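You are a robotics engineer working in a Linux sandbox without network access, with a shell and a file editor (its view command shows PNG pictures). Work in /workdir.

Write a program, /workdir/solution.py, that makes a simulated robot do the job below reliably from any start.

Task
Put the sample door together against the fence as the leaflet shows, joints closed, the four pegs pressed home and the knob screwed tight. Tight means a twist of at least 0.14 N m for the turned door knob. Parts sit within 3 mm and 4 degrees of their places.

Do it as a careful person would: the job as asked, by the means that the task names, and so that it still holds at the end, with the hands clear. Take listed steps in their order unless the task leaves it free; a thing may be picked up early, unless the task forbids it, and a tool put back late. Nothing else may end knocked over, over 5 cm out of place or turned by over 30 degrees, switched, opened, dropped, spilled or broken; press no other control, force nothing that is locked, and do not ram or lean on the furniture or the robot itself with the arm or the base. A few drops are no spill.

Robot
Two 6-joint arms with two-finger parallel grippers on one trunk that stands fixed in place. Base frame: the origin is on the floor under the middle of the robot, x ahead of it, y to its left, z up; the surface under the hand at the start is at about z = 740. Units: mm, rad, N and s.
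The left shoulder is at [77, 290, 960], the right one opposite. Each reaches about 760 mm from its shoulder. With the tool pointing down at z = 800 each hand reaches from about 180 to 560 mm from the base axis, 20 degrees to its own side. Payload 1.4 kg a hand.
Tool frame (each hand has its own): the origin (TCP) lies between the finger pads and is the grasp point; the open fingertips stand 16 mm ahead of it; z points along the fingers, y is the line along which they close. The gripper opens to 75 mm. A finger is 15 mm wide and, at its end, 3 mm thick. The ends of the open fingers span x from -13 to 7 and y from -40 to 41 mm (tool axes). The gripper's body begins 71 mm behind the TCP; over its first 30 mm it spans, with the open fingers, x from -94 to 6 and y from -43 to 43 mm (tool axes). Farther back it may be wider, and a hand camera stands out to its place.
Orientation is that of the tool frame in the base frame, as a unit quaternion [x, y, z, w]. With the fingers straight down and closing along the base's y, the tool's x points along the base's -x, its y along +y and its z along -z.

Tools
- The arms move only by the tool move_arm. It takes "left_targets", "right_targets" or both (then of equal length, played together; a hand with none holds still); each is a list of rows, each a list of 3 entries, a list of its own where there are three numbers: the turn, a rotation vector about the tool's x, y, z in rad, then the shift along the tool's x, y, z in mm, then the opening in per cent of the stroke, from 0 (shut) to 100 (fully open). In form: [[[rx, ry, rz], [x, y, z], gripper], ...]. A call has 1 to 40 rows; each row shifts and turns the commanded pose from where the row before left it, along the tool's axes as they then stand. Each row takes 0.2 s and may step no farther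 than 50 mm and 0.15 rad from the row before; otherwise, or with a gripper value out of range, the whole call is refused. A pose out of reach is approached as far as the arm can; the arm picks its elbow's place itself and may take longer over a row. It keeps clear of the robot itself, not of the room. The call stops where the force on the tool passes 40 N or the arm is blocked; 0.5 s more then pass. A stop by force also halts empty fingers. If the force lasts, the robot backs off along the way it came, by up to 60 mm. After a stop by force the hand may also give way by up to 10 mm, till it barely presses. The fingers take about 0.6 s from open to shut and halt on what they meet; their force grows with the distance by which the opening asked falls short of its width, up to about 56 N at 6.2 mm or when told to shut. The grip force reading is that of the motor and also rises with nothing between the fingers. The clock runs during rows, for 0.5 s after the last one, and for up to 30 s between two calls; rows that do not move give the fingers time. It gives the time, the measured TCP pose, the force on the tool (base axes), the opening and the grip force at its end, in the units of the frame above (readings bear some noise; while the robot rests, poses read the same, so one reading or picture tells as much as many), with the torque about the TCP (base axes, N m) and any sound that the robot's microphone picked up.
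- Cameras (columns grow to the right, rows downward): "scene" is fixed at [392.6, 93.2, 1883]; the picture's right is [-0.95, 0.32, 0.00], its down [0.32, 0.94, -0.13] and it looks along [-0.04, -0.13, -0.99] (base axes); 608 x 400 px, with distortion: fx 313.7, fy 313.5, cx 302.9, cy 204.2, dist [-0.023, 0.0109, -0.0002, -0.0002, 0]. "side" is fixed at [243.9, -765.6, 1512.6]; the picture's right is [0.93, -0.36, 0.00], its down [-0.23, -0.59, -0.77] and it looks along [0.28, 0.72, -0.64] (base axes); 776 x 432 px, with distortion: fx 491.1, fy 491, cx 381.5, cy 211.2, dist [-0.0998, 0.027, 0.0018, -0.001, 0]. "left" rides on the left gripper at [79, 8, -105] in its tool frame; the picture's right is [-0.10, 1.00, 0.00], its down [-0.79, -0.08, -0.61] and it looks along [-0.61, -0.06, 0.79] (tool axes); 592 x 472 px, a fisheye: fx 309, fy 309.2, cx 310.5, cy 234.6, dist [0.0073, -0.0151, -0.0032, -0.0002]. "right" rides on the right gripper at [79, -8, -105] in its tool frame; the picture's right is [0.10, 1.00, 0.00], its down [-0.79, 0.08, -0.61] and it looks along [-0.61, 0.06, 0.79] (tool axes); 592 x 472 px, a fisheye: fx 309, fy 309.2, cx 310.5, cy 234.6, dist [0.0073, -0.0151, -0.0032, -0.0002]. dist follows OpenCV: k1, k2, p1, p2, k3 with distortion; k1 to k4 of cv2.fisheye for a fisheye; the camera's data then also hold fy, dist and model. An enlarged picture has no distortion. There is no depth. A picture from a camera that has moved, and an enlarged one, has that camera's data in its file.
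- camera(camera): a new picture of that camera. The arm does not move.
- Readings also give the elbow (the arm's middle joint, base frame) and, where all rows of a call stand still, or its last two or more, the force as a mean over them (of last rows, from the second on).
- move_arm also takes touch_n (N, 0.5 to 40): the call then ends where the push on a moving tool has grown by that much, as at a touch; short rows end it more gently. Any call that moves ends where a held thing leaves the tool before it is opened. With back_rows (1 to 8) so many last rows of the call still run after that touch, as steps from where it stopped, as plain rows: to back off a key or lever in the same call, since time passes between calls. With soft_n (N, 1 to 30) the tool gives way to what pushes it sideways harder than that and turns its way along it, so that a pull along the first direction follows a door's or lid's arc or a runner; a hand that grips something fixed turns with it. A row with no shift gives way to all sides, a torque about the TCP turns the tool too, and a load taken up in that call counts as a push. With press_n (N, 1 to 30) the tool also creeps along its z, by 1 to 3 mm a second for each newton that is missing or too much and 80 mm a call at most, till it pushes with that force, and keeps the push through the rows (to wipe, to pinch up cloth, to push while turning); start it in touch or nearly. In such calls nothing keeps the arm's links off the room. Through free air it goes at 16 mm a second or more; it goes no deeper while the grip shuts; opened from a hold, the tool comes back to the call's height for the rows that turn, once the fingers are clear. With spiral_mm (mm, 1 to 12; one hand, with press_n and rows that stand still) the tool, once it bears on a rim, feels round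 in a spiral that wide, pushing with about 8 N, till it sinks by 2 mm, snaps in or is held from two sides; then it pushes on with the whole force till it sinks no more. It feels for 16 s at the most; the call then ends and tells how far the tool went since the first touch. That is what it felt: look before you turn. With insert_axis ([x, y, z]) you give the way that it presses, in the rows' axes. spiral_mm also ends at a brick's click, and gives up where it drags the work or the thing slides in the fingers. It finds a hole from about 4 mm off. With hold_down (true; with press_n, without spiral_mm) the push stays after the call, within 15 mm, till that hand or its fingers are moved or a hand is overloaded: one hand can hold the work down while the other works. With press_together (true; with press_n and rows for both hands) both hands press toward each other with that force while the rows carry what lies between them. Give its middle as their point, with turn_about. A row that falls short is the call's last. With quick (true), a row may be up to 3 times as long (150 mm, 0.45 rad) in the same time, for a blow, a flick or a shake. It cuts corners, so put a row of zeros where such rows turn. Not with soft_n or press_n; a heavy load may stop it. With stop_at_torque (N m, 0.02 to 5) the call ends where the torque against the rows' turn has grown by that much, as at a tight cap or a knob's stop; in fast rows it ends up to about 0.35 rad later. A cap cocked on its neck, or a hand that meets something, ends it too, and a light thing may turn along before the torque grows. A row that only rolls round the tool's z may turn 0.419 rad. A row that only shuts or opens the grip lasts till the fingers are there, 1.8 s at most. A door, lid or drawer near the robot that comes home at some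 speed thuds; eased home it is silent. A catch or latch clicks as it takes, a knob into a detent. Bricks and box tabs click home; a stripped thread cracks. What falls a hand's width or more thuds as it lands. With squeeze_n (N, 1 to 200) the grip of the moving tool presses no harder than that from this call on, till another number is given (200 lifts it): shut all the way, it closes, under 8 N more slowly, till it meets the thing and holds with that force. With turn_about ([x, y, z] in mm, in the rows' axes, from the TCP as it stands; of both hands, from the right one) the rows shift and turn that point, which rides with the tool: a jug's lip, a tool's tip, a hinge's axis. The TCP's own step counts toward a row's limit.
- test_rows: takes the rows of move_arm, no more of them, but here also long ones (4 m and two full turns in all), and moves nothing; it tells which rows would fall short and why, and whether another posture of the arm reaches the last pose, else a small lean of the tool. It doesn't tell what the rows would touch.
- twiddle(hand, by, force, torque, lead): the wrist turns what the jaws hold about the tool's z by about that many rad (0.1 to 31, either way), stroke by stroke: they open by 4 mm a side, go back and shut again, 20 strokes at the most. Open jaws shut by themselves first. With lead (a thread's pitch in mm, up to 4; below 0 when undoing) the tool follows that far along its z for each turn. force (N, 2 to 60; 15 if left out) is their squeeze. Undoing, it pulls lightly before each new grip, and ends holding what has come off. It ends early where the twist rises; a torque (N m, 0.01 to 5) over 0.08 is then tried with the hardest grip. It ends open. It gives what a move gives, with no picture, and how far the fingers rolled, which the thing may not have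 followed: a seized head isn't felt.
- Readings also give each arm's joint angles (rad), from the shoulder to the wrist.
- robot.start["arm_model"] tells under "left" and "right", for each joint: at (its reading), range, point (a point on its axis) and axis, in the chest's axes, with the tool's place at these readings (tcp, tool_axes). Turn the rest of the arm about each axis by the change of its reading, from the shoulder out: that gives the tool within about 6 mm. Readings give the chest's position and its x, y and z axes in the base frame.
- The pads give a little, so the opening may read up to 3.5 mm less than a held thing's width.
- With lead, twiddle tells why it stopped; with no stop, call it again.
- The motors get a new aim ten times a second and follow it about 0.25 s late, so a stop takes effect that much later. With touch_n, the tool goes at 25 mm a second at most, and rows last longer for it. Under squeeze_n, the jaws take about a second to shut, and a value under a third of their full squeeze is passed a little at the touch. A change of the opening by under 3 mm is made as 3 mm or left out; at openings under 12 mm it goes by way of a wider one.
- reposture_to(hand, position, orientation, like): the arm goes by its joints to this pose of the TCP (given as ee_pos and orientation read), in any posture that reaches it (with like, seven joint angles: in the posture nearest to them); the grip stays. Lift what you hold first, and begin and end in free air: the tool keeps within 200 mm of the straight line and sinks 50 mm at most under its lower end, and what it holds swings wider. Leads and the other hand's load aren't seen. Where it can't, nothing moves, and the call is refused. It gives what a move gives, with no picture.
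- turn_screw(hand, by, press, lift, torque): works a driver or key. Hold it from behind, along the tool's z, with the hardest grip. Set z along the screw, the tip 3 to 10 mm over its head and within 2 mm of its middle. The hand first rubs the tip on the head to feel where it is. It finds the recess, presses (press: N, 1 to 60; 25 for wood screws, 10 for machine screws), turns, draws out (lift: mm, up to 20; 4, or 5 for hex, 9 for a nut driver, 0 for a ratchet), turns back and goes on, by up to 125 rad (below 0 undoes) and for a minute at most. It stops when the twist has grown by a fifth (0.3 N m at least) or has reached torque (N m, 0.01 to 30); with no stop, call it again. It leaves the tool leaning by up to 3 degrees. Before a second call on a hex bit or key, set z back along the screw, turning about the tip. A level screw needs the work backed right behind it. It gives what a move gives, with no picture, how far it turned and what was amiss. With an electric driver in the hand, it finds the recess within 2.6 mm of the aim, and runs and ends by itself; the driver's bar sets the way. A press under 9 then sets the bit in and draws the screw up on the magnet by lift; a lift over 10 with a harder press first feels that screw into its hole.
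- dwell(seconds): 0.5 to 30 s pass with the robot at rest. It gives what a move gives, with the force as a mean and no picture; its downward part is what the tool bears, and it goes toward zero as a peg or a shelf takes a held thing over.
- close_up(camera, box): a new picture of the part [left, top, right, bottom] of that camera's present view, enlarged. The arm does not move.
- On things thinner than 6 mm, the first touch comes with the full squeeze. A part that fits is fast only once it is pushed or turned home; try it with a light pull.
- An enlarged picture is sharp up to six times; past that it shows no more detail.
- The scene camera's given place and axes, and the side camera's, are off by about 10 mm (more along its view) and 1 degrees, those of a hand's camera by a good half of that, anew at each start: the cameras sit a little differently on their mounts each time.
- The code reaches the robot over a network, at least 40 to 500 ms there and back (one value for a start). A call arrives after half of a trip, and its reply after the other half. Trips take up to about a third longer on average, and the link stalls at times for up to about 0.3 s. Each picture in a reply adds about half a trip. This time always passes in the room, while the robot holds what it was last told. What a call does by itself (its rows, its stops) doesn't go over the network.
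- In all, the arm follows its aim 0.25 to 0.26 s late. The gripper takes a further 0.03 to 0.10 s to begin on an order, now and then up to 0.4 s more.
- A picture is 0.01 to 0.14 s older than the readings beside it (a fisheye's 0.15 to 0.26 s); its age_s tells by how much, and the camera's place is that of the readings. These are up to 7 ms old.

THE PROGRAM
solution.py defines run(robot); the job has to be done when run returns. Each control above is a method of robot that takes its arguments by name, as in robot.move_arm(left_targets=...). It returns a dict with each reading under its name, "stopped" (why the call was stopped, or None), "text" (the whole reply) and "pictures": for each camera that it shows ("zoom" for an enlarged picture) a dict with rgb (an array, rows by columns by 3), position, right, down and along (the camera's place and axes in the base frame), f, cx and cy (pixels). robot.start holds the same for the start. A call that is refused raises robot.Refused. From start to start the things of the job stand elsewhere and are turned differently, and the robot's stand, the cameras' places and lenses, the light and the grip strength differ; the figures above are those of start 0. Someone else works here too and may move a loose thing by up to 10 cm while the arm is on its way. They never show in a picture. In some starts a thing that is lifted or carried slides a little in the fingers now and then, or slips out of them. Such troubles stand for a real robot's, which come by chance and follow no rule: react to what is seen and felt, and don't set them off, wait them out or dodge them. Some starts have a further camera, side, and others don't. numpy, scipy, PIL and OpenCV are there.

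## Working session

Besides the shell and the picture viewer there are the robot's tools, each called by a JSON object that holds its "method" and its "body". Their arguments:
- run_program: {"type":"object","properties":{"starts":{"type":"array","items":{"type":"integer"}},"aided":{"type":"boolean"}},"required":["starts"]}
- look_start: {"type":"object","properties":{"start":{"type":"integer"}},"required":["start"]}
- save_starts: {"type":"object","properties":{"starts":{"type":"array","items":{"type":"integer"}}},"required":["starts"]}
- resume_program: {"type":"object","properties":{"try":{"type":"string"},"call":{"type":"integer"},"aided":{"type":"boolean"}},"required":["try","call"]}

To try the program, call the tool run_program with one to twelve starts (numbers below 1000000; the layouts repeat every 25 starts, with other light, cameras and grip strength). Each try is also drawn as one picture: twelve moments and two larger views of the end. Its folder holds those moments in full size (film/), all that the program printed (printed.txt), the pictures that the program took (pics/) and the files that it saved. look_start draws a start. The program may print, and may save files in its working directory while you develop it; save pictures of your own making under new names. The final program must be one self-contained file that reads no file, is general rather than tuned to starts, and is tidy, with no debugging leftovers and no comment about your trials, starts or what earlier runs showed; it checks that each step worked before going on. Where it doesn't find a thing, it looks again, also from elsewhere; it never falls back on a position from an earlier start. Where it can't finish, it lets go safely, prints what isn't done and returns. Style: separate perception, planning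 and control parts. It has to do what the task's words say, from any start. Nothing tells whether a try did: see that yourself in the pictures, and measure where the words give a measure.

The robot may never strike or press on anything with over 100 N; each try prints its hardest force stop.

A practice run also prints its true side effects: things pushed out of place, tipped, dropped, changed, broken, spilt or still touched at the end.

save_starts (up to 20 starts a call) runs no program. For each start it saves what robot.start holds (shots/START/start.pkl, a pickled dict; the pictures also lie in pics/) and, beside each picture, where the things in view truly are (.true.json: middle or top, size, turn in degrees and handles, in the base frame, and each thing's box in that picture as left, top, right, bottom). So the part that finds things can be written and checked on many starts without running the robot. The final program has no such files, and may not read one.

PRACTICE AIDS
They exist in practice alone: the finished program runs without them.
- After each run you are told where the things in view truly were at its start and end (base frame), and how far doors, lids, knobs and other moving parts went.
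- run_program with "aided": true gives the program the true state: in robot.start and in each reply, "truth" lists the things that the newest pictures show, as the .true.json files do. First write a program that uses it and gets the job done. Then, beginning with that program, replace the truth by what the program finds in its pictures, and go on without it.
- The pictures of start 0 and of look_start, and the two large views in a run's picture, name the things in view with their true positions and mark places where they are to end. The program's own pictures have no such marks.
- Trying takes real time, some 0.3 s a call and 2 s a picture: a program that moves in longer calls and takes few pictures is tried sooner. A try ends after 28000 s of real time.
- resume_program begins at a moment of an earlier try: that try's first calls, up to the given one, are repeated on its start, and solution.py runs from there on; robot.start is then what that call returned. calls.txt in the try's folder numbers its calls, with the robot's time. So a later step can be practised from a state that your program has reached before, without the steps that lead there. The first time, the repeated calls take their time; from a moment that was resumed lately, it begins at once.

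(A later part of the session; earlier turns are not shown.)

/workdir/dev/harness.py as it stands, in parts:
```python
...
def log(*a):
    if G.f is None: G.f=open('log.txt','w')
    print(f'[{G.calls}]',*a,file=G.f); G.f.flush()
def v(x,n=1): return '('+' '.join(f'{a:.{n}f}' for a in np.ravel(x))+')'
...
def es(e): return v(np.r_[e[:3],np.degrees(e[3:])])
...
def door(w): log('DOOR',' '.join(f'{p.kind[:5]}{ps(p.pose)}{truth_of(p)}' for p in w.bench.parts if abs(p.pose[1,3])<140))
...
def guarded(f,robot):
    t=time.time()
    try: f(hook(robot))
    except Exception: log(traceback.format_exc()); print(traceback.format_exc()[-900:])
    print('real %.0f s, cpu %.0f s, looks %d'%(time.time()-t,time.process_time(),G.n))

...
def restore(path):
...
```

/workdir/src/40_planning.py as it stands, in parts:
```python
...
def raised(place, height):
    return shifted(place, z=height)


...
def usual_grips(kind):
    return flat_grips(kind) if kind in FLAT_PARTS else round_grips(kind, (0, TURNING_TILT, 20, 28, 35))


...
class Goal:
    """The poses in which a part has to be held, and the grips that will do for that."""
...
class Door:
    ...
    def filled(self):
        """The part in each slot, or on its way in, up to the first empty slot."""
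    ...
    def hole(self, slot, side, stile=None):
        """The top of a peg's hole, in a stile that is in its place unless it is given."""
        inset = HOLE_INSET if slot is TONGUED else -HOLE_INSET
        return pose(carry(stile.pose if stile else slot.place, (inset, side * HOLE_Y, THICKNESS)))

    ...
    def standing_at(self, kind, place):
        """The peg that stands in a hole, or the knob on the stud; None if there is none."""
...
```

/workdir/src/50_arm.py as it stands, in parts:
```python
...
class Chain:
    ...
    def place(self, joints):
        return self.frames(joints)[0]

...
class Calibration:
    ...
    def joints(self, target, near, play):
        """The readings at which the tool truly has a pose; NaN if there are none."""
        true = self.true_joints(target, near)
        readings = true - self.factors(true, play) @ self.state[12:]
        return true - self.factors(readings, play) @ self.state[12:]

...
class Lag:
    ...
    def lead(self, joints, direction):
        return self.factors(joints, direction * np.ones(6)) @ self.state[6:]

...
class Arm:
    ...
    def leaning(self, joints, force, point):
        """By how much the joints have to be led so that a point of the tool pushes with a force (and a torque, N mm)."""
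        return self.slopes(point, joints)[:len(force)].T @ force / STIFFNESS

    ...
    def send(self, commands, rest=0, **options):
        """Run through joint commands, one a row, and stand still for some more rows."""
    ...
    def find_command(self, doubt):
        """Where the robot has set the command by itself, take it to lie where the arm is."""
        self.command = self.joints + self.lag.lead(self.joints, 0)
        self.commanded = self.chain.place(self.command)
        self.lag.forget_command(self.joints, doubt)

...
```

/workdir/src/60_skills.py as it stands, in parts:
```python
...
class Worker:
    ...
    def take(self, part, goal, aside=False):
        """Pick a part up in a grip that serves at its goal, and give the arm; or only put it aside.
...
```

```bash
cd /workdir && cat > solution.py <<'E'
import sys; sys.path.insert(0,'/workdir/dev')
from harness import *
def main(robot):
    j=restore('025_start9/cp_655.pkl'); w=j.worker; b=j.bench
    f=j.door.filled(); hole=j.door.hole(GROOVED,-1,f[GROOVED]); peg=j.door.standing_at('peg',hole)
    b.ties.pop(peg,0)
    goal = Goal([hole, raised(hole, PEG_SEAT - THICKNESS)], usual_grips("peg"))
    arm=w.take(peg,goal); q=arm.joints.copy(); pt=arm.hold[:3,3]; start=arm.tool
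    def ramp(name,direction,forces,opts=lambda F:{},shape=lambda c:c):
        log('RAMP',name)
        for F in forces:
            c=shape(q+arm.lag.lead(q,0)+arm.leaning(q,np.array(direction)*F,pt))
            try: arm.send([c],2,**opts(F))
            except Trouble as e:
                log('R',name,F,'offset',es(gap(arm.chain.place(q),arm.chain.place(c))),'STOPPED'); break
            e=gap(arm.chain.place(arm.joints),arm.chain.place(c))
            log('R',name,F,'off %.0f mm %.1f deg'%(np.linalg.norm(e[:3]),np.degrees(np.linalg.norm(e[3:]))),'moved',es(gap(start,arm.tool)),'F',v(arm.reply['right_wrist_force']),arm.reply['text'][-230:] if opts(F) and F==forces[0] else '')
        else: arm.send([q+arm.lag.lead(q,0)],2)
        if opts(1): arm.find_command(2*FRICTION_LAG)
        arm.run([q],NO_FORCE)
        arm.run([q],NO_FORCE); log('back',es(gap(start,arm.tool)))
    ramp('vertical',(0,0,-1),[8,12,14,16,17,18,19,20,21,22,24,26])
    ramp('outward',(0.4,0.1,-1),[12,16,20,22,24,26,28,30,32,34])
    ramp('touch',(0,0,-1),[12,16,20,24,28],lambda F:{'soft_n':30})
    ramp('press',(0,0,-1),[12,16,20,24,28],lambda F:{'press_n':min(30,0.82*F)})
def run(robot): guarded(main,robot)
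E
```

```text
(no output)
```

{"method": "resume_program", "body": {"try": "025_start9", "call": 655, "aided": true}}

```text
start 9: the program ran to its end; ended at 1103 s after 33 calls; force stops 0; side effects: door peg0 is still touched; picture: runs/032_start9/film.png
truly, at the start (base frame, mm): tongued stile middle [394.0, -325.0, 771.0], turned 90.0 degrees; tenoned rail middle [550.0, -235.0, 766.0], turned -90.0 degrees; tenoned rail middle [550.0, -310.0, 766.0], turned -90.0 degrees; tongued board middle [400.0, 275.0, 766.0], turned -90.0 degrees; tongued board middle [474.0, 275.0, 766.0], turned -90.0 degrees; tongued board middle [560.0, 277.0, 766.0], turned 95.0 degrees; tongued board middle [622.0, 275.0, 766.0], turned -90.0 degrees; walnut peg middle [515.0, -405.0, 776.0], turned 0.0 degrees; walnut peg middle [553.0, -405.0, 776.0], turned 0.0 degrees; walnut peg middle [591.0, -405.0, 776.0], turned 0.0 degrees; walnut peg middle [629.0, -405.0, 776.0], turned 0.0 degrees; turned door knob middle [457.0, -381.0, 771.0], turned 119.0 degrees; sample door kit board middle [510.0, -30.0, 755.0], turned -90.0 degrees
truly, at the end (base frame, mm): tongued stile middle [442.0, -29.0, 771.0], turned 90.0 degrees; tenoned rail middle [531.0, 81.0, 766.0], turned 90.0 degrees; tenoned rail middle [531.0, -141.0, 766.0], turned -90.0 degrees; tongued board middle [588.0, -30.0, 766.0], turned -90.0 degrees; tongued board middle [552.0, -29.0, 766.0], turned -90.0 degrees; tongued board middle [516.0, -30.0, 766.0], turned -90.0 degrees; tongued board middle [480.0, -30.0, 766.0], turned -90.0 degrees; walnut peg middle [617.0, -139.0, 778.0], turned 31.0 degrees; walnut peg middle [617.0, 81.0, 777.0], turned 59.0 degrees; walnut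 peg middle [446.0, -139.0, 777.0], turned 34.0 degrees; walnut peg middle [446.0, 80.0, 778.0], turned 59.0 degrees; turned door knob middle [457.0, -381.0, 771.0], turned 119.0 degrees; grooved stile middle [622.0, -29.0, 766.0], turned -90.0 degrees; sample door kit board middle [510.0, -30.0, 755.0], turned -90.0 degrees; sample door leaflet middle [808.0, -30.0, 873.0], turned -92.0 degrees; louvre frame middle [650.0, -30.0, 403.0], turned -90.0 degrees
real 99 s, cpu 2 s, looks 179
```

```bash
cd /workdir; grep -E "\] (R |RAMP|back)|heard|Error|Trouble" runs/032_start9/log.txt | cut -c1-330
```

```text
[663] RAMP vertical
[664] R vertical 8 off 58 mm 9.4 deg moved (-1.1 -0.3 -1.3 -0.1 0.2 -0.0) F (3.0 0.3 8.3) 
[665] R vertical 12 off 87 mm 14.3 deg moved (-2.1 -0.6 -2.3 -0.1 0.5 -0.0) F (1.2 -0.8 9.9) 
[666] R vertical 14 off 101 mm 16.5 deg moved (-3.1 -0.9 -3.4 -0.2 0.8 0.0) F (-0.5 -0.4 13.3) 
[667] R vertical 16 offset (-84.0 -22.5 -83.9 -5.4 19.2 0.4) STOPPED
[669] back (-0.2 -0.6 -0.6 -0.0 0.0 -0.1)
[669] RAMP outward
[670] R outward 12 off 48 mm 5.4 deg moved (-1.0 -0.3 -2.6 -0.1 0.2 -0.0) F (-2.1 -1.8 11.1) 
[671] R outward 16 off 66 mm 7.5 deg moved (-0.8 -0.3 -3.2 -0.0 0.1 -0.0) F (-2.9 -0.9 15.8) 
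[672] R outward 20 off 83 mm 9.5 deg moved (-1.0 -0.3 -3.8 -0.0 0.1 0.0) F (-5.6 -1.7 18.9) 
[673] R outward 22 off 92 mm 10.5 deg moved (-1.2 -0.4 -4.2 -0.0 0.2 0.0) F (-6.3 -2.1 20.5) 
[674] R outward 24 off 101 mm 11.6 deg moved (-0.7 -0.2 -4.6 0.0 0.0 -0.0) F (-6.8 -1.7 20.9) 
[675] R outward 26 off 109 mm 12.8 deg moved (-0.5 -0.1 -5.1 0.0 -0.1 0.0) F (-8.0 -2.5 22.7) 
[676] R outward 28 off 118 mm 13.9 deg moved (-0.3 0.0 -5.9 0.1 -0.2 0.0) F (-10.1 -3.2 26.3) 
[677] R outward 30 off 125 mm 14.8 deg moved (-0.7 -0.1 -7.5 0.1 -0.1 0.0) F (-9.3 -2.8 27.0) 
[678] R outward 32 offset (-70.0 -20.2 -120.8 -4.2 15.2 0.0) STOPPED
[680] back (1.6 0.7 -1.1 0.1 -0.2 0.0)
[680] RAMP touch
[681] R touch 12 off 87 mm 14.4 deg moved (-0.9 -0.0 -4.1 -0.1 0.4 0.0) F (1.5 -0.7 13.5) right_elbow: [290.0, -228.9, 1104.9]
[682] R touch 16 offset (-84.0 -22.5 -83.9 -5.4 19.2 0.4) STOPPED
[684] back (1.5 -0.0 -1.2 0.1 -0.3 -0.0)
[684] RAMP press
[685] R press 12 off 87 mm 13.9 deg moved (-0.4 0.1 -4.5 -0.3 0.9 0.1) F (-5.5 -2.3 14.5) 0.063]
[686] R press 16 offset (-84.0 -22.5 -83.9 -5.4 19.2 0.4) STOPPED
[688] back (1.4 0.1 -1.7 0.1 -0.4 0.1)
```

```bash
cd /workdir
grep -vE "DOOR" runs/031_start15/log.txt | awk '/pressing peg 3/{f=1} f' | cut -c1-190 | sed -E 's/ F\([^)]*\)//; s/ sh [0-9.]+\/[0-9]+//; s/ n1 \|//' | awk 'NR>8 && NR<100' | grep -vE "settle|survey|fetch"
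```

```text
[540] look #130 r (73.3 -376.3 63.6 -6.4 20.2) d(-0.1 -0.1 0.1 0.0 0.0 -0.0) peg (81.3 -375.2 2.0 -0.1 0.0) 0.77/62 T(-0.3 0.2 -0.5 90.0 0.0)
[541] line (72.5 -374.2 40.3 -6.1 20.0) err (0.1 1.4 -0.1 0.1 -0.1 0.1)
[544] look #131 r (72.1 -374.7 40.0 -7.6 19.9) d(-0.4 0.1 -0.7 -0.0 0.1 0.0) peg (80.9 -375.2 1.3 -6.1 0.3) 0.40/20 T(0.0 0.3 1.2 90.0 1.0)
[544] pick peg opening 6.6 force 49.5
[545] line (72.1 -374.7 60.0 -7.6 19.9) err (-0.2 -0.6 0.7 0.1 0.1 0.0) load (81.2 -374.6 20.7 -6.1 0.3)
[546] line (72.3 -374.1 90.7 -7.6 20.0) err (-0.8 0.1 -0.5 -0.1 -0.2 0.1) load (81.8 -374.7 52.5 -6.1 0.4)
[547] swing r (-72.0 -114.0 90.7 27.7 20.0) err (-0.1 0.4 1.1 -0.0 -0.2 0.2)
[548] look #132 r (-72.7 -113.5 89.3 27.7 19.8) d(-0.9 0.9 -0.2 0.1 0.1 0.2) peg (-66.0 -109.4 49.7 29.2 0.4) 0.38/48 T(1.9 -0.4 1.8 127.0 0.0)
[549] line (-71.1 -113.5 63.2 27.7 19.7) err (-0.1 -0.2 -1.5 -0.2 0.2 0.0) load (-64.0 -109.3 25.1 29.2 0.3)
[550] look #133 r (-70.7 -113.8 64.6 27.6 20.0) d(0.3 -0.6 -0.1 -0.1 -0.1 -0.1) peg (-63.6 -110.0 25.0 29.1 0.3) 0.22/59 T(1.7 0.0 2.5 127.0 0.0)
[552] look #134 r (-70.5 -113.2 60.9 27.2 20.0) d(-0.2 -0.1 -0.0 -0.1 -0.0 0.1) peg (-65.5 -110.6 18.7 28.7 1.0) 0.53/58 T(3.7 1.9 4.8 127.0 0.0)
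[556] look #135 r (-68.6 -112.0 61.8 26.9 20.5) d(-0.1 -0.1 -0.7 -0.0 0.0 -0.0) peg (-64.7 -110.2 18.1 28.4 1.6) 0.40/60 T(5.1 2.5 6.5 127.0 1.0)
[562] dip 7.3 -> (-65.7 -110.3 13.4 32.1 1.0)
[563] look #136 r (-67.3 -110.5 58.1 30.7 18.2) d(0.5 0.7 0.8 0.1 -0.2 0.1) peg (-64.9 -109.7 14.1 32.2 0.8) 0.30/43 T(4.7 2.7 6.4 131.0 2.0)
[564] line (-67.5 -110.6 54.1 27.8 19.0) err (-0.8 -0.6 -2.2 -0.2 -0.1 -0.2) load (-63.7 -109.1 12.3 29.4 0.2)
[565] line (-67.5 -110.6 52.3 27.8 19.0) err (-0.1 -0.7 -2.7 -0.0 -0.1 -0.0) load (-64.4 -109.0 11.0 29.2 0.1)
[566] line (-67.5 -110.6 50.9 27.8 19.0) err (-0.3 -0.3 -3.3 0.0 -0.1 -0.1) load (-64.1 -109.5 10.3 29.4 0.1) f(0 0 -4)
[567] line (-67.5 -110.6 50.2 27.8 19.0) err (0.3 -0.4 -3.5 0.0 -0.2 -0.0) load (-64.8 -109.4 9.7 29.2 0.2) f(1 0 -8)
[568] line (-67.5 -110.6 49.7 27.8 19.0) err (0.4 0.2 -3.0 0.0 -0.1 -0.1) load (-64.9 -110.0 8.7 29.3 0.1) f(1 0 -12)
[569] line (-67.5 -110.6 48.7 27.8 19.0) err (1.0 -0.0 -3.1 0.0 -0.2 -0.0) load (-65.6 -109.8 7.8 29.2 0.2) f(2 0 -16)
[571] look #137 r (-67.2 -110.2 55.3 27.8 19.1) d(0.4 -0.2 0.6 0.0 -0.1 -0.1) peg (-64.0 -109.2 11.5 29.3 0.2) 0.36/42 T(5.1 2.2 7.0 128.0 1.0)
[573] line (-67.2 -110.2 77.8 27.8 19.1) err (-1.1 0.1 -1.5 0.1 0.1 0.0)
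[574] look #138 r (-66.6 -110.2 78.4 27.8 19.1) d(-0.5 0.2 -0.8 0.0 0.1 0.0) peg (-64.1 -109.1 11.9 29.3 0.0) 0.41/69 T(5.1 2.1 5.6 128.0 0.0)
[577] swing r (-326.9 -514.8 228.3 -60.1 2.4) err (-1.8 -0.2 -0.6 0.1 -0.2 -0.4)
[582] swing r (108.6 -374.3 69.2 -5.7 28.0) err (1.5 4.0 -1.5 -0.3 -0.0 0.5)
[583] look #139 r (107.3 -378.6 71.5 -6.2 28.0) d(0.2 -0.4 0.8 -0.0 -0.1 -0.0) peg (119.7 -375.1 2.0 -0.0 0.0) 0.81/62 T(-0.7 0.1 -0.5 90.0 0.0)
[583] inspect peg (119.7 -375.1 2.0 -0.0 0.0)
[585] line (109.1 -374.0 62.2 -5.7 28.0) err (0.2 1.3 -0.2 -0.1 -0.1 0.1)
[586] look #140 r (108.5 -375.8 62.2 -5.7 27.8) d(-0.4 -0.4 -0.1 -0.1 0.1 -0.0) peg (119.7 -375.1 2.0 -0.0 0.0) 0.78/54 T(-0.7 0.1 -0.5 90.0 0.0)
[587] line (109.2 -374.1 40.2 -5.7 28.0) err (-0.4 1.6 -0.1 0.1 0.2 0.1)
[590] look #141 r (110.0 -374.5 40.8 -6.9 28.3) d(-0.1 0.1 -0.4 0.0 0.0 0.0) peg (119.8 -374.7 1.6 -5.7 0.6) 0.45/22 T(-0.8 -0.1 0.9 91.0 1.0)
[590] pick peg opening 6.6 force 49.9
[591] line (110.0 -374.5 60.8 -6.9 28.3) err (-0.9 0.0 0.6 0.1 0.1 0.0) load (120.8 -374.9 21.0 -5.7 0.5)
[592] line (110.8 -374.5 91.2 -6.9 28.4) err (-0.9 -0.1 -0.6 0.1 0.1 0.1) load (121.8 -374.9 52.7 -5.8 0.4)
[593] swing r (-72.7 -114.8 91.2 28.0 28.3) err (-1.1 -0.7 -0.8 0.0 -0.0 0.1)
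[594] look #142 r (-72.3 -113.8 91.7 28.0 28.3) d(-0.6 0.3 -0.4 0.0 0.1 0.1) peg (-63.6 -108.7 52.7 29.2 0.2) 0.52/54 T(-0.4 -1.4 0.8 128.0 0.0)
[595] line (-72.9 -114.8 62.5 28.0 28.4) err (-3.8 -2.3 -1.3 -0.6 1.4 -0.1) load (-59.5 -106.9 25.1 29.3 1.6)
[596] look #143 r (-69.1 -112.4 63.8 28.1 29.9) d(-0.0 0.2 0.0 -0.1 -0.1 -0.0) peg (-59.5 -108.4 23.8 29.3 1.9) 0.09/65 T(-0.0 0.8 1.7 128.0 2.0)
[602] look #144 r (-71.7 -112.4 62.8 31.7 29.4) d(-0.5 0.2 -0.3 -0.0 0.1 0.1) peg (-61.8 -109.9 22.3 32.9 1.2) 0.18/62 T(-0.9 2.2 2.2 132.0 1.0)
[605] look #145 r (-72.0 -112.0 62.8 31.2 29.4) d(0.3 -0.4 -0.1 -0.0 -0.0 -0.0) peg (-61.2 -110.6 22.5 32.5 1.5) 0.39/61 T(-1.6 4.0 2.0 131.0 1.0)
[608] dip 8.4 -> (-64.6 -110.0 16.7 29.9 0.7)
[609] dip 2.7 -> (-65.1 -110.4 15.7 29.9 0.6)
[610] look #146 r (-75.9 -109.9 56.1 28.7 28.5) d(0.1 0.1 0.1 -0.0 -0.1 0.0) peg (-66.9 -107.3 15.7 29.9 1.3) 0.26/35 T(0.1 1.0 2.8 129.0 2.0)
[611] line (-72.7 -112.9 52.2 28.0 28.2) err (0.5 -2.8 -3.6 0.0 0.5 -0.4) load (-64.5 -106.8 15.4 29.6 0.5)
[612] line (-72.7 -112.9 51.8 28.0 28.2) err (1.2 -2.5 -2.8 -0.2 0.2 -0.4) load (-65.4 -107.0 14.3 29.6 0.3) f(0 0 -4)
[613] line (-72.7 -112.9 50.7 28.0 28.2) err (1.5 -2.1 -2.9 -0.1 0.1 -0.3) load (-65.7 -107.5 13.2 29.5 0.2) f(1 0 -8)
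[614] line (-72.7 -112.9 49.6 28.0 28.2) err (1.8 -1.8 -3.1 -0.1 -0.0 -0.4) load (-66.1 -107.8 12.3 29.6 0.1) f(1 0 -12)
[615] line (-72.7 -112.9 48.7 28.0 28.2) err (2.6 -1.5 -2.8 -0.1 -0.2 -0.2) load (-67.0 -108.1 11.1 29.5 0.2) f(2 0 -16)
[617] look #147 r (-72.0 -110.2 55.7 28.1 28.9) d(1.5 0.0 1.0 0.2 -0.2 -0.2) peg (-63.8 -105.7 15.3 29.3 0.7) 0.56/32 T(0.0 -1.2 2.2 129.0 0.0)
[619] line (-72.0 -110.1 81.5 28.1 28.9) err (-0.4 0.2 -1.2 -0.0 0.0 -0.1)
[620] look #148 r (-72.6 -110.6 81.9 28.2 28.7) d(-1.0 -0.2 -0.7 -0.1 0.2 0.0) peg (-63.8 -105.7 17.3 29.3 0.0) 0.63/84 T(-0.2 -1.3 0.2 129.0 1.0)
[623] swing r (-326.2 -514.3 228.3 -59.8 2.3) err (-1.9 0.7 -2.2 0.7 0.2 -0.3)
[628] swing r (-69.6 -109.1 83.3 29.7 11.0) err (-1.2 4.2 0.5 -0.2 -0.5 1.8)
[629] look #149 r (-68.5 -112.8 82.8 27.9 10.6) d(-0.1 0.5 0.0 -0.0 -0.0 0.1) peg (-64.2 -106.0 17.3 29.3 0.0) 0.46/84 T(0.2 -1.0 0.2 129.0 1.0)
[629] inspect peg (-64.2 -106.0 17.3 29.3 0.0)
[631] line (-70.1 -109.4 77.3 29.7 11.0) err (-0.1 1.9 1.0 0.2 -0.2 -0.1)
[632] look #150 r (-70.1 -111.7 76.1 29.7 10.7) d(-0.2 -0.3 -0.2 -0.0 0.1 -0.0) peg (-64.3 -106.0 17.3 29.3 0.0) 0.54/83 T(0.3 -1.0 0.2 129.0 1.0)
[633] line (-70.1 -109.3 55.3 29.7 11.0) err (-0.4 1.5 0.3 0.3 -0.4 -0.0)
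[636] look #151 r (-70.1 -109.9 55.0 28.2 10.6) d(0.1 -0.1 -0.4 -0.1 -0.0 0.1) peg (-63.5 -105.7 16.9 29.8 0.2) 0.40/42 T(-0.5 -1.2 1.6 129.0 1.0)
[636] pick peg opening 6.8 force 50.3
[637] line (-70.1 -109.9 75.0 28.2 10.6) err (-0.4 0.5 1.7 0.2 -0.2 -0.1) load (-63.3 -106.4 35.2 29.8 0.4)
[638] line (-69.6 -110.5 90.2 28.3 10.2) err (-0.4 -0.1 -0.6 -0.0 0.1 -0.0) load (-62.9 -106.2 52.7 29.8 0.4)
[639] swing r (-71.0 -113.7 90.1 27.7 10.7) err (0.5 -0.3 0.7 0.0 -0.2 -0.2)
[640] look #152 r (-71.5 -113.0 89.6 28.0 10.5) d(-0.1 0.4 0.2 0.0 -0.0 0.1) peg (-64.8 -108.6 51.8 29.5 0.2) 0.58/38 T(-1.2 -2.4 0.7 129.0 0.0)
[641] line (-71.0 -113.9 61.3 27.7 10.3) err (-0.4 -0.1 -0.4 -0.0 0.6 0.0) load (-63.5 -109.6 24.0 29.2 0.6)
[642] look #153 r (-70.5 -113.8 62.2 27.7 10.8) d(0.1 0.0 0.4 0.0 -0.0 0.0) peg (-65.4 -110.9 22.4 29.2 1.5) 0.24/51 T(0.8 0.1 1.1 129.0 0.0)
[645] look #154 r (-67.4 -112.2 60.2 27.4 9.4) d(-0.2 -0.7 -1.0 -0.1 0.1 -0.0) peg (-64.0 -110.3 19.5 28.9 0.6) 0.28/57 T(3.1 1.5 4.0 129.0 1.0)
[648] look #155 r (-65.9 -110.4 62.9 25.1 10.0) d(0.4 0.2 0.5 0.1 -0.1 0.0) peg (-61.1 -108.0 23.1 26.6 0.8) 0.23/47 T(1.2 0.2 2.4 126.0 0.0)
[650] dip 8.0 -> (-64.7 -109.8 16.1 26.4 0.6)
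[651] dip 2.0 -> (-65.0 -109.8 15.2 26.4 0.7)
[652] look #156 r (-68.9 -112.1 55.4 24.9 8.8) d(0.2 -0.2 0.3 -0.0 -0.1 -0.0) peg (-64.6 -109.8 15.8 26.4 0.9) 0.44/39 T(1.3 -0.2 2.7 126.0 1.0)
[653] line (-69.2 -112.1 51.3 27.8 9.6) err (-0.4 1.5 -0.2 -0.0 -0.1 0.6) load (-63.9 -111.1 12.0 28.7 0.1)
[654] line (-69.2 -112.1 47.5 27.8 9.6) err (-0.4 1.4 -0.5 0.1 -0.0 0.0) load (-63.9 -111.1 8.5 29.2 0.1)
[655] line (-69.2 -112.1 44.1 27.8 9.6) err (0.1 0.7 -0.1 -0.2 -0.1 0.0) load (-64.5 -110.2 4.6 29.2 0.2)
[656] line (-69.2 -112.1 40.2 27.8 9.6) err (0.3 1.3 -1.2 0.1 -0.1 0.1) load (-64.7 -111.0 1.8 29.2 0.1)
```

```bash
cd /workdir && cat dev/mont.py | head -20; python3 - <<'E'
import cv2,numpy as np
ims=[cv2.imread(f'/workdir/runs/031_start15/v{n:03d}.jpg') for n in (131,132,133,134,135,136)]
print(ims[0].shape)
c=[cv2.resize(i[250:560,330:640],None,fx=1.5,fy=1.5) for i in ims]
cv2.imwrite('/tmp/m.png',np.vstack([np.hstack(c[:3]),np.hstack(c[3:])]))
E
cat src/30_vision.py
```

```text
import sys,cv2,numpy as np
out=sys.argv[1]; cols=int(sys.argv[2]); ims=[cv2.imread(f) for f in sys.argv[3:]]
H=max(i.shape[0] for i in ims);W=max(i.shape[1] for i in ims)
rows=-(-len(ims)//cols); M=np.zeros((rows*H,cols*W,3),np.uint8)
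for k,i in enumerate(ims):
    y,x=k//cols*H,k%cols*W; M[y:y+i.shape[0],x:x+i.shape[1]]=i
    cv2.putText(M,sys.argv[3+k].split('/')[-1][:-4],(x+3,y+14),0,0.5,(0,255,255),1)
cv2.imwrite(out,M)
(708, 888, 3)

# ----------------------------------------------------------------------------
# Perception: fitting the shapes to a picture
# ----------------------------------------------------------------------------

# Brightness, red over blue and red over green (logarithms, against the felt),
# each with its spread, for lit and for shaded faces.
TONES = {
    PINE: (((0.55, 0.3, 0.16), (0.22, 0.06, 0.03)), ((-0.1, 0.42, 0.2), (0.35, 0.1, 0.05))),
    CEDAR: (((0.1, 0.75, 0.47), (0.25, 0.13, 0.08)), ((-0.6, 0.8, 0.5), (0.35, 0.16, 0.09))),
    WALNUT: (((-0.15, 0.4, 0.3), (0.2, 0.09, 0.045)), ((-0.85, 0.53, 0.34), (0.35, 0.13, 0.07))),
    FELT: (((0, 0, 0), (0.25, 0.06, 0.04)), ((-0.4, 0.04, 0.02), (0.3, 0.08, 0.045))),
    BLACK: (((-0.65, 0.11, 0.11), (0.25, 0.08, 0.05)), ((-1.1, 0.2, 0.16), (0.3, 0.16, 0.09))),
    STEEL: (((0.2, 0.05, 0.08), (1.0, 1.0, 1.0)),),
    UNKNOWN: (((0.2, 0.2, 0.15), (0.7, 0.3, 0.18)),),
    TABLE: (((0.45, 0.44, 0.245), (0.25, 0.07, 0.035)),),
    DESK_MAT: (((-0.25, 0.0, -0.12), (0.25, 0.07, 0.045)),),
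}
LIT_TONES = np.array([TONES[material][0][0] for material in sorted(TONES)])
TO_TONE = np.array([[1 / 3, 1 / 3, 1 / 3], [1, 0, -1], [1, -1, 0]], np.float32)
WHITE = math.log(255 + 6)
FISHEYE_RADIUS = 312
EDGE_NOISE = 1.5


def sample(image, pixels):
    """Interpolated values of an image at an array of (column, row) places."""
    places = pixels.reshape(-1, 2).astype(np.float32)
    padded = np.vstack([places, np.zeros((-len(places) % 1024 + 1024, 2), np.float32)]).reshape(-1, 1024, 2)
    values = cv2.remap(image, padded, None, cv2.INTER_LINEAR, borderMode=cv2.BORDER_REPLICATE)
    return values.reshape(-1, *image.shape[2:])[:len(places)].reshape(*pixels.shape[:-1], *image.shape[2:])


def stated_pose(picture):
    axes = np.stack([picture["right"], picture["down"], picture["along"]], axis=1)
    return pose(picture["position"], Rotation.from_matrix(axes).as_matrix())


class View:
    """A picture with its lens, the camera's pose and that pose's covariance.

    Riders are bodies that move with the camera, such as the fingers and what they hold.
    """

    def __init__(self, picture, place, covariance, riders=()):
        self.rgb = np.asarray(picture["rgb"])[..., :3].astype(np.float32)
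        self.size = np.array(self.rgb.shape[1::-1])
        self.focus = np.array([picture["f"], picture.get("fy", picture["f"])])
        self.centre = np.array([picture["cx"], picture["cy"]])
        self.distortion = picture.get("dist")
        self.fisheye = picture.get("model") == "fisheye"
        self.pose = place
        self.covariance = covariance
        self.riders = list(riders)
        self.smooth = cv2.GaussianBlur(self.rgb, (0, 0), 0.6)
        self.tone = np.log(self.smooth + 6) @ TO_TONE.T
        self.felt = None
        self.belief = {}

    def move(self, place):
        change = place @ inverse(self.pose)
        for rider in self.riders:
            rider.pose = change @ rider.pose
        self.pose = place
        return change

    def pixels(self, points):
        local = carry(inverse(self.pose), points)
        across, ahead, k = local[..., :2], local[..., 2:], self.distortion
        if self.fisheye:
            radius = np.maximum(np.linalg.norm(across, axis=-1, keepdims=True), 1e-9)
            angle = np.arctan2(radius, ahead)
            bent = angle * np.polyval([*k[::-1], 1], np.minimum(angle, 1.3) ** 2)
            return across * bent / radius * self.focus + self.centre
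        plane = np.clip(across / np.maximum(ahead, 1e-3), -1.5, 1.5)
        if k is not None:
            x, y = plane[..., 0], plane[..., 1]
            square = x * x + y * y
            scale = 1 + square * (k[0] + square * (k[1] + square * k[4]))
            plane = np.stack([x * scale + 2 * k[2] * x * y + k[3] * (square + 2 * x * x),
                              y * scale + k[2] * (square + 2 * y * y) + 2 * k[3] * x * y], axis=-1)
        return plane * self.focus + self.centre

    def shows(self, pixels, margin=4):
        inside = np.all((pixels > margin) & (pixels < self.size - 1 - margin), axis=-1)
        if self.fisheye:
            inside &= np.linalg.norm(pixels - self.centre, axis=-1) < FISHEYE_RADIUS - margin
        return inside

    def rays(self, pixels):
        """Directions through about these pixels."""
        plane = (pixels - self.centre) / self.focus
        radius = np.linalg.norm(plane, axis=-1, keepdims=True)
        ahead = radius / np.tan(np.maximum(radius, 1e-6)) if self.fisheye else np.ones_like(radius)
        return unit(np.concatenate([plane, ahead], axis=-1)) @ self.pose[:3, :3].T

    def slopes(self, points):
        """How the pixels of points change as these move along x, y and z."""
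        here = self.pixels(points)
        return np.stack([(self.pixels(points + 0.01 * axis) - here) / 0.01 for axis in np.eye(3)], axis=-1)

    def grid(self, bodies, low, high, count):
        """What a grid of rays in a box of pixels meets: points, index of the body, material."""
        low, high = np.maximum(low, 0), np.minimum(high, self.size)
        stride = max(1.0, math.sqrt(np.prod(np.maximum(high - low, 1)) / count))
        columns, rows = np.meshgrid(np.arange(low[0], high[0], stride), np.arange(low[1], high[1], stride))
        pixels = np.stack([columns.ravel(), rows.ravel()], axis=-1)
        rays = self.rays(pixels[self.shows(pixels)])
        reach, owner, material, _ = cast(bodies, self.pose[:3, 3], rays)
        return self.pose[:3, 3] + rays * reach[:, None], owner, material

    def exposed(self, kinds):
        """A material's tones, and what becomes of the lit one where the picture is too bright for it."""
        mean, width = np.array(kinds[0])
        bright = np.linalg.solve(TO_TONE, self.felt + mean + (0.12, 0, 0))
        if bright.max() <= WHITE:
            return kinds
        glaring = TO_TONE @ np.minimum(bright, WHITE) - self.felt
        return (*kinds, (glaring, width + 0.25 * np.abs(glaring - mean)))

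    def balance(self, bodies, fallback=None):
        """Take the felt's colour from where it should show, and judge each pixel's material by it."""
        points, _, material = self.grid(bodies, np.zeros(2), self.size, 3000)
        self.felt = fallback
        if (material == FELT).sum() > 150 or (fallback is None and (material == FELT).any()):
            tones = sample(self.tone, self.pixels(points[material == FELT]))
            cool = tones[tones[:, 2] <= np.median(tones[:, 2]) + 0.04]
            self.felt = np.median(cool, axis=0)
        if self.felt is None:
            self.felt = np.median(self.tone.reshape(-1, 3), axis=0)
        tone = cv2.GaussianBlur(self.tone, (0, 0), 0.8) - np.float32(self.felt)
        likelihood = dict.fromkeys(TONES, 0)
        for material, kinds in TONES.items():
            for mean, width in self.exposed(kinds):
                misfit = np.square((tone - np.float32(mean)) / np.float32(width)) @ np.full(3, -0.5, np.float32)
                likelihood[material] += np.exp(misfit) / np.float32(np.prod(width))
        total = sum(likelihood.values()) + 1e-6
        self.belief = {material: value / total for material, value in likelihood.items()}


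def motion(points, pivot):
    """How points move as a pose about the pivot is nudged: one 3 x 6 matrix each."""
    turning = np.stack([np.cross(axis, points - pivot) for axis in np.eye(3)], axis=-1)
    return np.concatenate([np.broadcast_to(np.eye(3), turning.shape), turning], axis=-1)


def best_step(view, points, maps, layer, pivot, covariance, sign):
    """The likeliest nudge that lays points on high values of their maps (cross-entropy search)."""
    random = np.random.default_rng(0)
    prior = np.linalg.inv(covariance)
    step, cloud = np.zeros(6), covariance
    for size in (900, 400, 300, 200, 200, 150, 150):
        change = nudge(pose(pivot), step) @ pose(-pivot)
        moved = carry(change if sign > 0 else inverse(change), points)
        slopes = sign * view.slopes(moved) @ motion(moved, pivot + step[:3])
        trials = random.multivariate_normal(np.zeros(6), cloud, size)
        offsets = (trials @ slopes.reshape(-1, 6).T).reshape(size, -1, 2)
        blur = float(np.clip(0.25 * offsets.std(axis=0).mean(), 0.6, 8))
        pixels = view.pixels(moved) + offsets
        score = np.zeros(size)
        for index in np.unique(layer):
            chosen = pixels[:, layer == index]
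            values = sample(cv2.GaussianBlur(maps[index], (0, 0), blur), chosen)
            score += np.where(view.shows(chosen, 0), values, 0.5).sum(axis=1)
        steps = step + trials
        score = score / len(points) - 0.002 * np.einsum("ni,ij,nj->n", steps, prior, steps)
        elite = steps[np.argsort(-score)[:max(15, size // 20)]]
        step, cloud = elite.mean(axis=0), 1.3 * np.cov(elite.T) + 0.1 * cloud
    return step


def thinned(groups, count):
    """Indices of about count points from each of several boolean selections."""
    random = np.random.default_rng(0)
    return np.concatenate([random.permutation(np.flatnonzero(group))[:count] for group in groups])


def place_camera(view, bodies):
    """Move the camera roughly to where the colours of the picture match the bodies."""
    points, owner, material = view.grid(bodies, np.zeros(2), view.size, 9000)
    fixed = np.isin(owner, [index for index, body in enumerate(bodies) if body not in view.riders])
    wood = fixed & (material < FELT)
    chosen = thinned([wood, fixed & (material == FELT)], 600)
    if wood.sum() > 20:
        hidden = view.belief[BLACK] * 0.5
        maps = {kind: view.belief[kind] + hidden for kind in range(BLACK)}
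        step = best_step(view, points[chosen], maps, material[chosen], view.pose[:3, 3], view.covariance, -1)
        view.move(nudge(view.pose, step))


def surroundings(view, bodies, body, border, count=2500):
    """Points on a body and round its outline as the view has them, and which are which."""
    outline = view.pixels(carry(body.pose, body.shape.points))
    points, owner, material = view.grid(bodies, outline.min(axis=0) - border, outline.max(axis=0) + border, count)
    own = body.shape.solids[0].material
    index = bodies.index(body)
    if not len(points):
        return points, np.zeros(0, bool), np.zeros(0, bool)
    rim, nearest = cKDTree(outline).query(view.pixels(points))
    hiding = [i for i, other in enumerate(bodies) if other.kind in ("fingers", "palm")]
    around = (owner != index) & (material != own) & (rim < border) & ~np.isin(owner, hiding)
    eye = view.pose[:3, 3]
    depth = np.linalg.norm(carry(body.pose, body.shape.points[nearest]) - eye, axis=1)
    points = np.where(around[:, None], eye + unit(points - eye) * depth[:, None], points)
    return points, (owner == index) & (material == own), around


def pixel_doubt(view, points, pivot, covariance):
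    slopes = view.slopes(points) @ motion(points, pivot)
    return float(np.sqrt(np.median(np.einsum("nik,kl,nil->n", slopes, covariance, slopes))))


def place_body(view, bodies, body):
    """Move a doubtful body roughly to where the picture shows its colour."""
    covariance = body.covariance
    corners = carry(body.pose, body.shape.points)
    corners = corners[view.shows(view.pixels(corners))]
    doubt = pixel_doubt(view, corners, body.pose[:3, 3], covariance) if len(corners) > 10 else 0
    if doubt < 2:
        return
    points, inside, around = surroundings(view, bodies, body, float(np.clip(1.5 * doubt, 6, 25)))
    if inside.sum() > 20:
        chosen = thinned([inside, around], 350)
        belief = view.belief[body.shape.solids[0].material]
        step = best_step(view, points[chosen], [1 - belief, belief], inside[chosen].astype(int),
                         body.pose[:3, 3], covariance, 1)
        body.pose = nudge(body.pose, step)


def standing_out(view, bodies, body):
    """By how much more a body's colour shows on it than round it, from 0 to 1; None if it is out of sight."""
    points, inside, around = surroundings(view, bodies, body, 7, 1500)
    if inside.sum() < 12:
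        return None
    belief = sample(view.belief[body.shape.solids[0].material], view.pixels(points))
    return float(max(0.0, belief[inside].mean() - belief[around].sum() / max(around.sum(), 1)))


def expected_tone(bodies, eye, rays):
    """The tone, distance and material that rays should meet."""
    reach, owner, material, normal = cast(bodies, eye, rays)
    light = 0.5 + 0.5 * np.clip(normal[:, 2], 0, 1)
    for index in np.unique(owner[material <= CEDAR]):
        chosen = np.flatnonzero(owner == index)
        spots = eye + rays[chosen] * reach[chosen, None] + 0.4 * normal[chosen]
        covered = depth_in(bodies[index], spots[None] + np.array([[[0, 0, 4]], [[0, 0, 8.5]]])).max(axis=0) > 0
        light[chosen[covered]] = 0.25
    tone = LIT_TONES[material]
    tone[:, 0] += np.log(light)
    return tone, reach, material


class Edges:
    """The points of the bodies' edges that a view should show, with the step in tone across each."""

    def __init__(self, view, bodies, wanted):
        eye = view.pose[:3, 3]
        found = []
        for index, body in enumerate(bodies):
            if body in wanted:
                points = carry(body.pose, body.shape.points)
                ahead = (points - eye) @ view.pose[:3, 2] > 20
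                chosen = np.flatnonzero(view.shows(view.pixels(points), 6) & ahead)
                found.append((np.full(len(chosen), index), body.shape.points[chosen], points[chosen],
                              body.shape.tangents[chosen] @ body.pose[:3, :3].T, body.shape.marked[chosen]))
        owner, local, points, tangents, marked = (np.concatenate(column) for column in zip(*found))
        sight = points - eye
        distance = np.linalg.norm(sight, axis=1)
        across = np.cross(unit(sight), tangents)
        near = cast(bodies, eye, unit(sight))[0] > distance - 1.5
        keep = near & (np.linalg.norm(across, axis=1) > 0.25)
        owner, local, sight, across, distance, marked = (
            column[keep] for column in (owner, local, sight, unit(across), distance, marked))
        (tone_a, reach_a, kind_a), (tone_b, reach_b, kind_b) = (
            expected_tone(bodies, eye, unit(sight + side * across)) for side in (0.25, -0.25))
        self.contrast = tone_a - tone_b
        strength = np.linalg.norm(self.contrast, axis=1)
        self.unsigned = marked | ((np.maximum(kind_a, kind_b) >= STEEL) & (kind_a != BLACK) & (kind_b != BLACK))
        self.strength = np.where(self.unsigned, 0.4, strength)
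        slack = np.array([4.0 if body.kind in ROUND_PARTS else 1.5 for body in bodies])[owner]
        keep = (np.abs(np.minimum(reach_a, reach_b) - distance) < slack) & (marked | (strength > 0.12))
        keep &= (kind_a != BLACK) | (kind_b != BLACK)
        self.owner, self.local, self.across = owner[keep], local[keep], across[keep]
        self.contrast, self.unsigned, self.strength = self.contrast[keep], self.unsigned[keep], self.strength[keep]

    def points(self, bodies):
        points = np.empty_like(self.local)
        for index in np.unique(self.owner):
            points[self.owner == index] = carry(bodies[index].pose, self.local[self.owner == index])
        return points

    def match(self, view, points, radius):
        """For each point: pixels per mm across its edge, how far off the picture's edge lies, and if one is there."""
        slopes = view.slopes(points)
        sight = points - view.pose[:3, 3]
        along = unit(np.einsum("nij,nj->ni", slopes, np.cross(self.across, sight)))
        normal = along[:, ::-1] * (-1, 1)
        normal *= np.sign(np.einsum("ni,nij,nj->n", normal, slopes, self.across))[:, None]
        steps = np.arange(-radius - 1, radius + 1.01, 0.5)
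        lines = view.pixels(points)[:, None] + steps[:, None] * normal[:, None]
        tone, colour = (np.gradient(sum(sample(image, lines + side * along[:, None]) for side in (-1, 0, 1)), axis=1)
                        * 2 / 3 for image in (view.tone, view.smooth))
        steep = np.linalg.norm(colour, axis=2)
        fitting = np.where(self.unsigned[:, None], 0.7 * np.linalg.norm(tone, axis=2),
                           np.einsum("nki,ni->nk", tone, unit(self.contrast)))
        peak = (steep[:, 1:-1] >= steep[:, :-2]) & (steep[:, 1:-1] > steep[:, 2:])
        merit = np.minimum(fitting[:, 1:-1], 0.25 * self.strength[:, None]) * np.exp(-(steps[1:-1] / radius) ** 2)
        best = np.where(peak, merit, 0).argmax(axis=1) + 1
        rows = np.arange(len(best))
        before, top, after = steep[rows, best - 1], steep[rows, best], steep[rows, best + 1]
        offset = steps[best] + 0.25 * (before - after) / np.minimum(before - 2 * top + after, -1e-6)
        there = peak[rows, best - 1] & (fitting[rows, best] > 0.015 + 0.04 * self.strength)
        return np.einsum("ni,nij->nj", normal, slopes), np.clip(offset, -radius - 1, radius + 1), there


class Fit:
    """Moves the camera and the doubtful bodies till their edges lie on the picture's.

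    Afterwards it holds the camera's covariance, each moved body's doubt, and
    for each body how many edge points it has in view and the share that was met.
    """

    def __init__(self, view, bodies, wanted, priors, radii=(7, 4, 2.5, 2)):
        free = [body for body in wanted if body.doubt is not None]
        priors = dict(priors)
        information = block_diag(*(np.linalg.inv(item.covariance) for item in [view] + free))
        for turn, radius in enumerate(radii):
            if turn % 2 == 0:
                edges = Edges(view, bodies, wanted)
            points = edges.points(bodies)
            gain, offset, there = edges.match(view, points, radius)
            rows = np.zeros((len(points), len(information)))
            fixed = np.isin(edges.owner, [i for i, body in enumerate(bodies) if body not in view.riders])
            rows[fixed, :6] = -np.einsum("ni,nij->nj", gain[fixed], motion(points[fixed], view.pose[:3, 3]))
            for slot, body in enumerate(free, 1):
                own = edges.owner == bodies.index(body)
                rows[own, 6 * slot:6 * slot + 6] = np.einsum("ni,nij->nj", gain[own], motion(points[own], body.pose[:3, 3]))
            drift = np.concatenate([gap(priors.get(item, item.pose), item.pose) for item in [view] + free])
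            step = np.zeros(len(information))
            for width in np.geomspace(radius / 2, radius / 4, 6):
                weight = there * np.minimum(edges.strength / 0.6, 1) / (1 + ((offset - rows @ step) / width) ** 2) ** 2
                normal = rows.T @ (rows * weight[:, None]) / EDGE_NOISE ** 2 + information
                step = np.linalg.solve(normal, rows.T @ (weight * offset) / EDGE_NOISE ** 2 - information @ drift)
            for slot, item in enumerate([view] + free):
                priors.setdefault(item, item.pose)
                if slot:
                    item.pose = nudge(item.pose, step[6 * slot:6 * slot + 6])
            change = view.move(nudge(view.pose, step[:6]))
            priors.update({rider: change @ priors[rider] for rider in view.riders if rider in priors})
        covariance = np.linalg.inv(normal)
        met = there & (np.abs(offset - rows @ step) < 0.8)
        self.covariance = covariance[:6, :6]
        axes = block_diag(np.eye(6), *(twice(body.pose[:3, :3]) for body in free))
        self.doubts = dict(zip(free, np.sqrt(np.diag(axes.T @ covariance @ axes)).reshape(-1, 6)[1:]))
        self.counts = {body: int((edges.owner == bodies.index(body)).sum()) for body in wanted}
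        self.shares = {body: met[edges.owner == bodies.index(body)].sum() / max(self.counts[body], 1) for body in wanted}
        self.count = int(fixed.sum())
        self.share = met[fixed].sum() / max(self.count, 1)


def hand_bodies(tool, opening):
    return [Body("fingers", tool, shape=finger_shape(round(opening * 4) / 4)), Body("palm", tool)]


def fit_mount(picture, mount, covariance, opening, felt):
    """Where a hand's camera truly sits in the tool's frame, judged by the outline of the fingers."""
    view = View(picture, mount, covariance)
    bodies = hand_bodies(np.eye(4), opening)
    view.balance([], felt)
    points, inside, around = surroundings(view, bodies, bodies[0], 22, 9000)
    chosen = thinned([inside, around], 600)
    maps = [1 - view.belief[BLACK], view.belief[BLACK]]
    view.move(nudge(mount, best_step(view, points[chosen], maps, inside[chosen].astype(int),
                                     mount[:3, 3], covariance, -1)))
    return view, Fit(view, bodies, bodies[:1], {view: mount})
```

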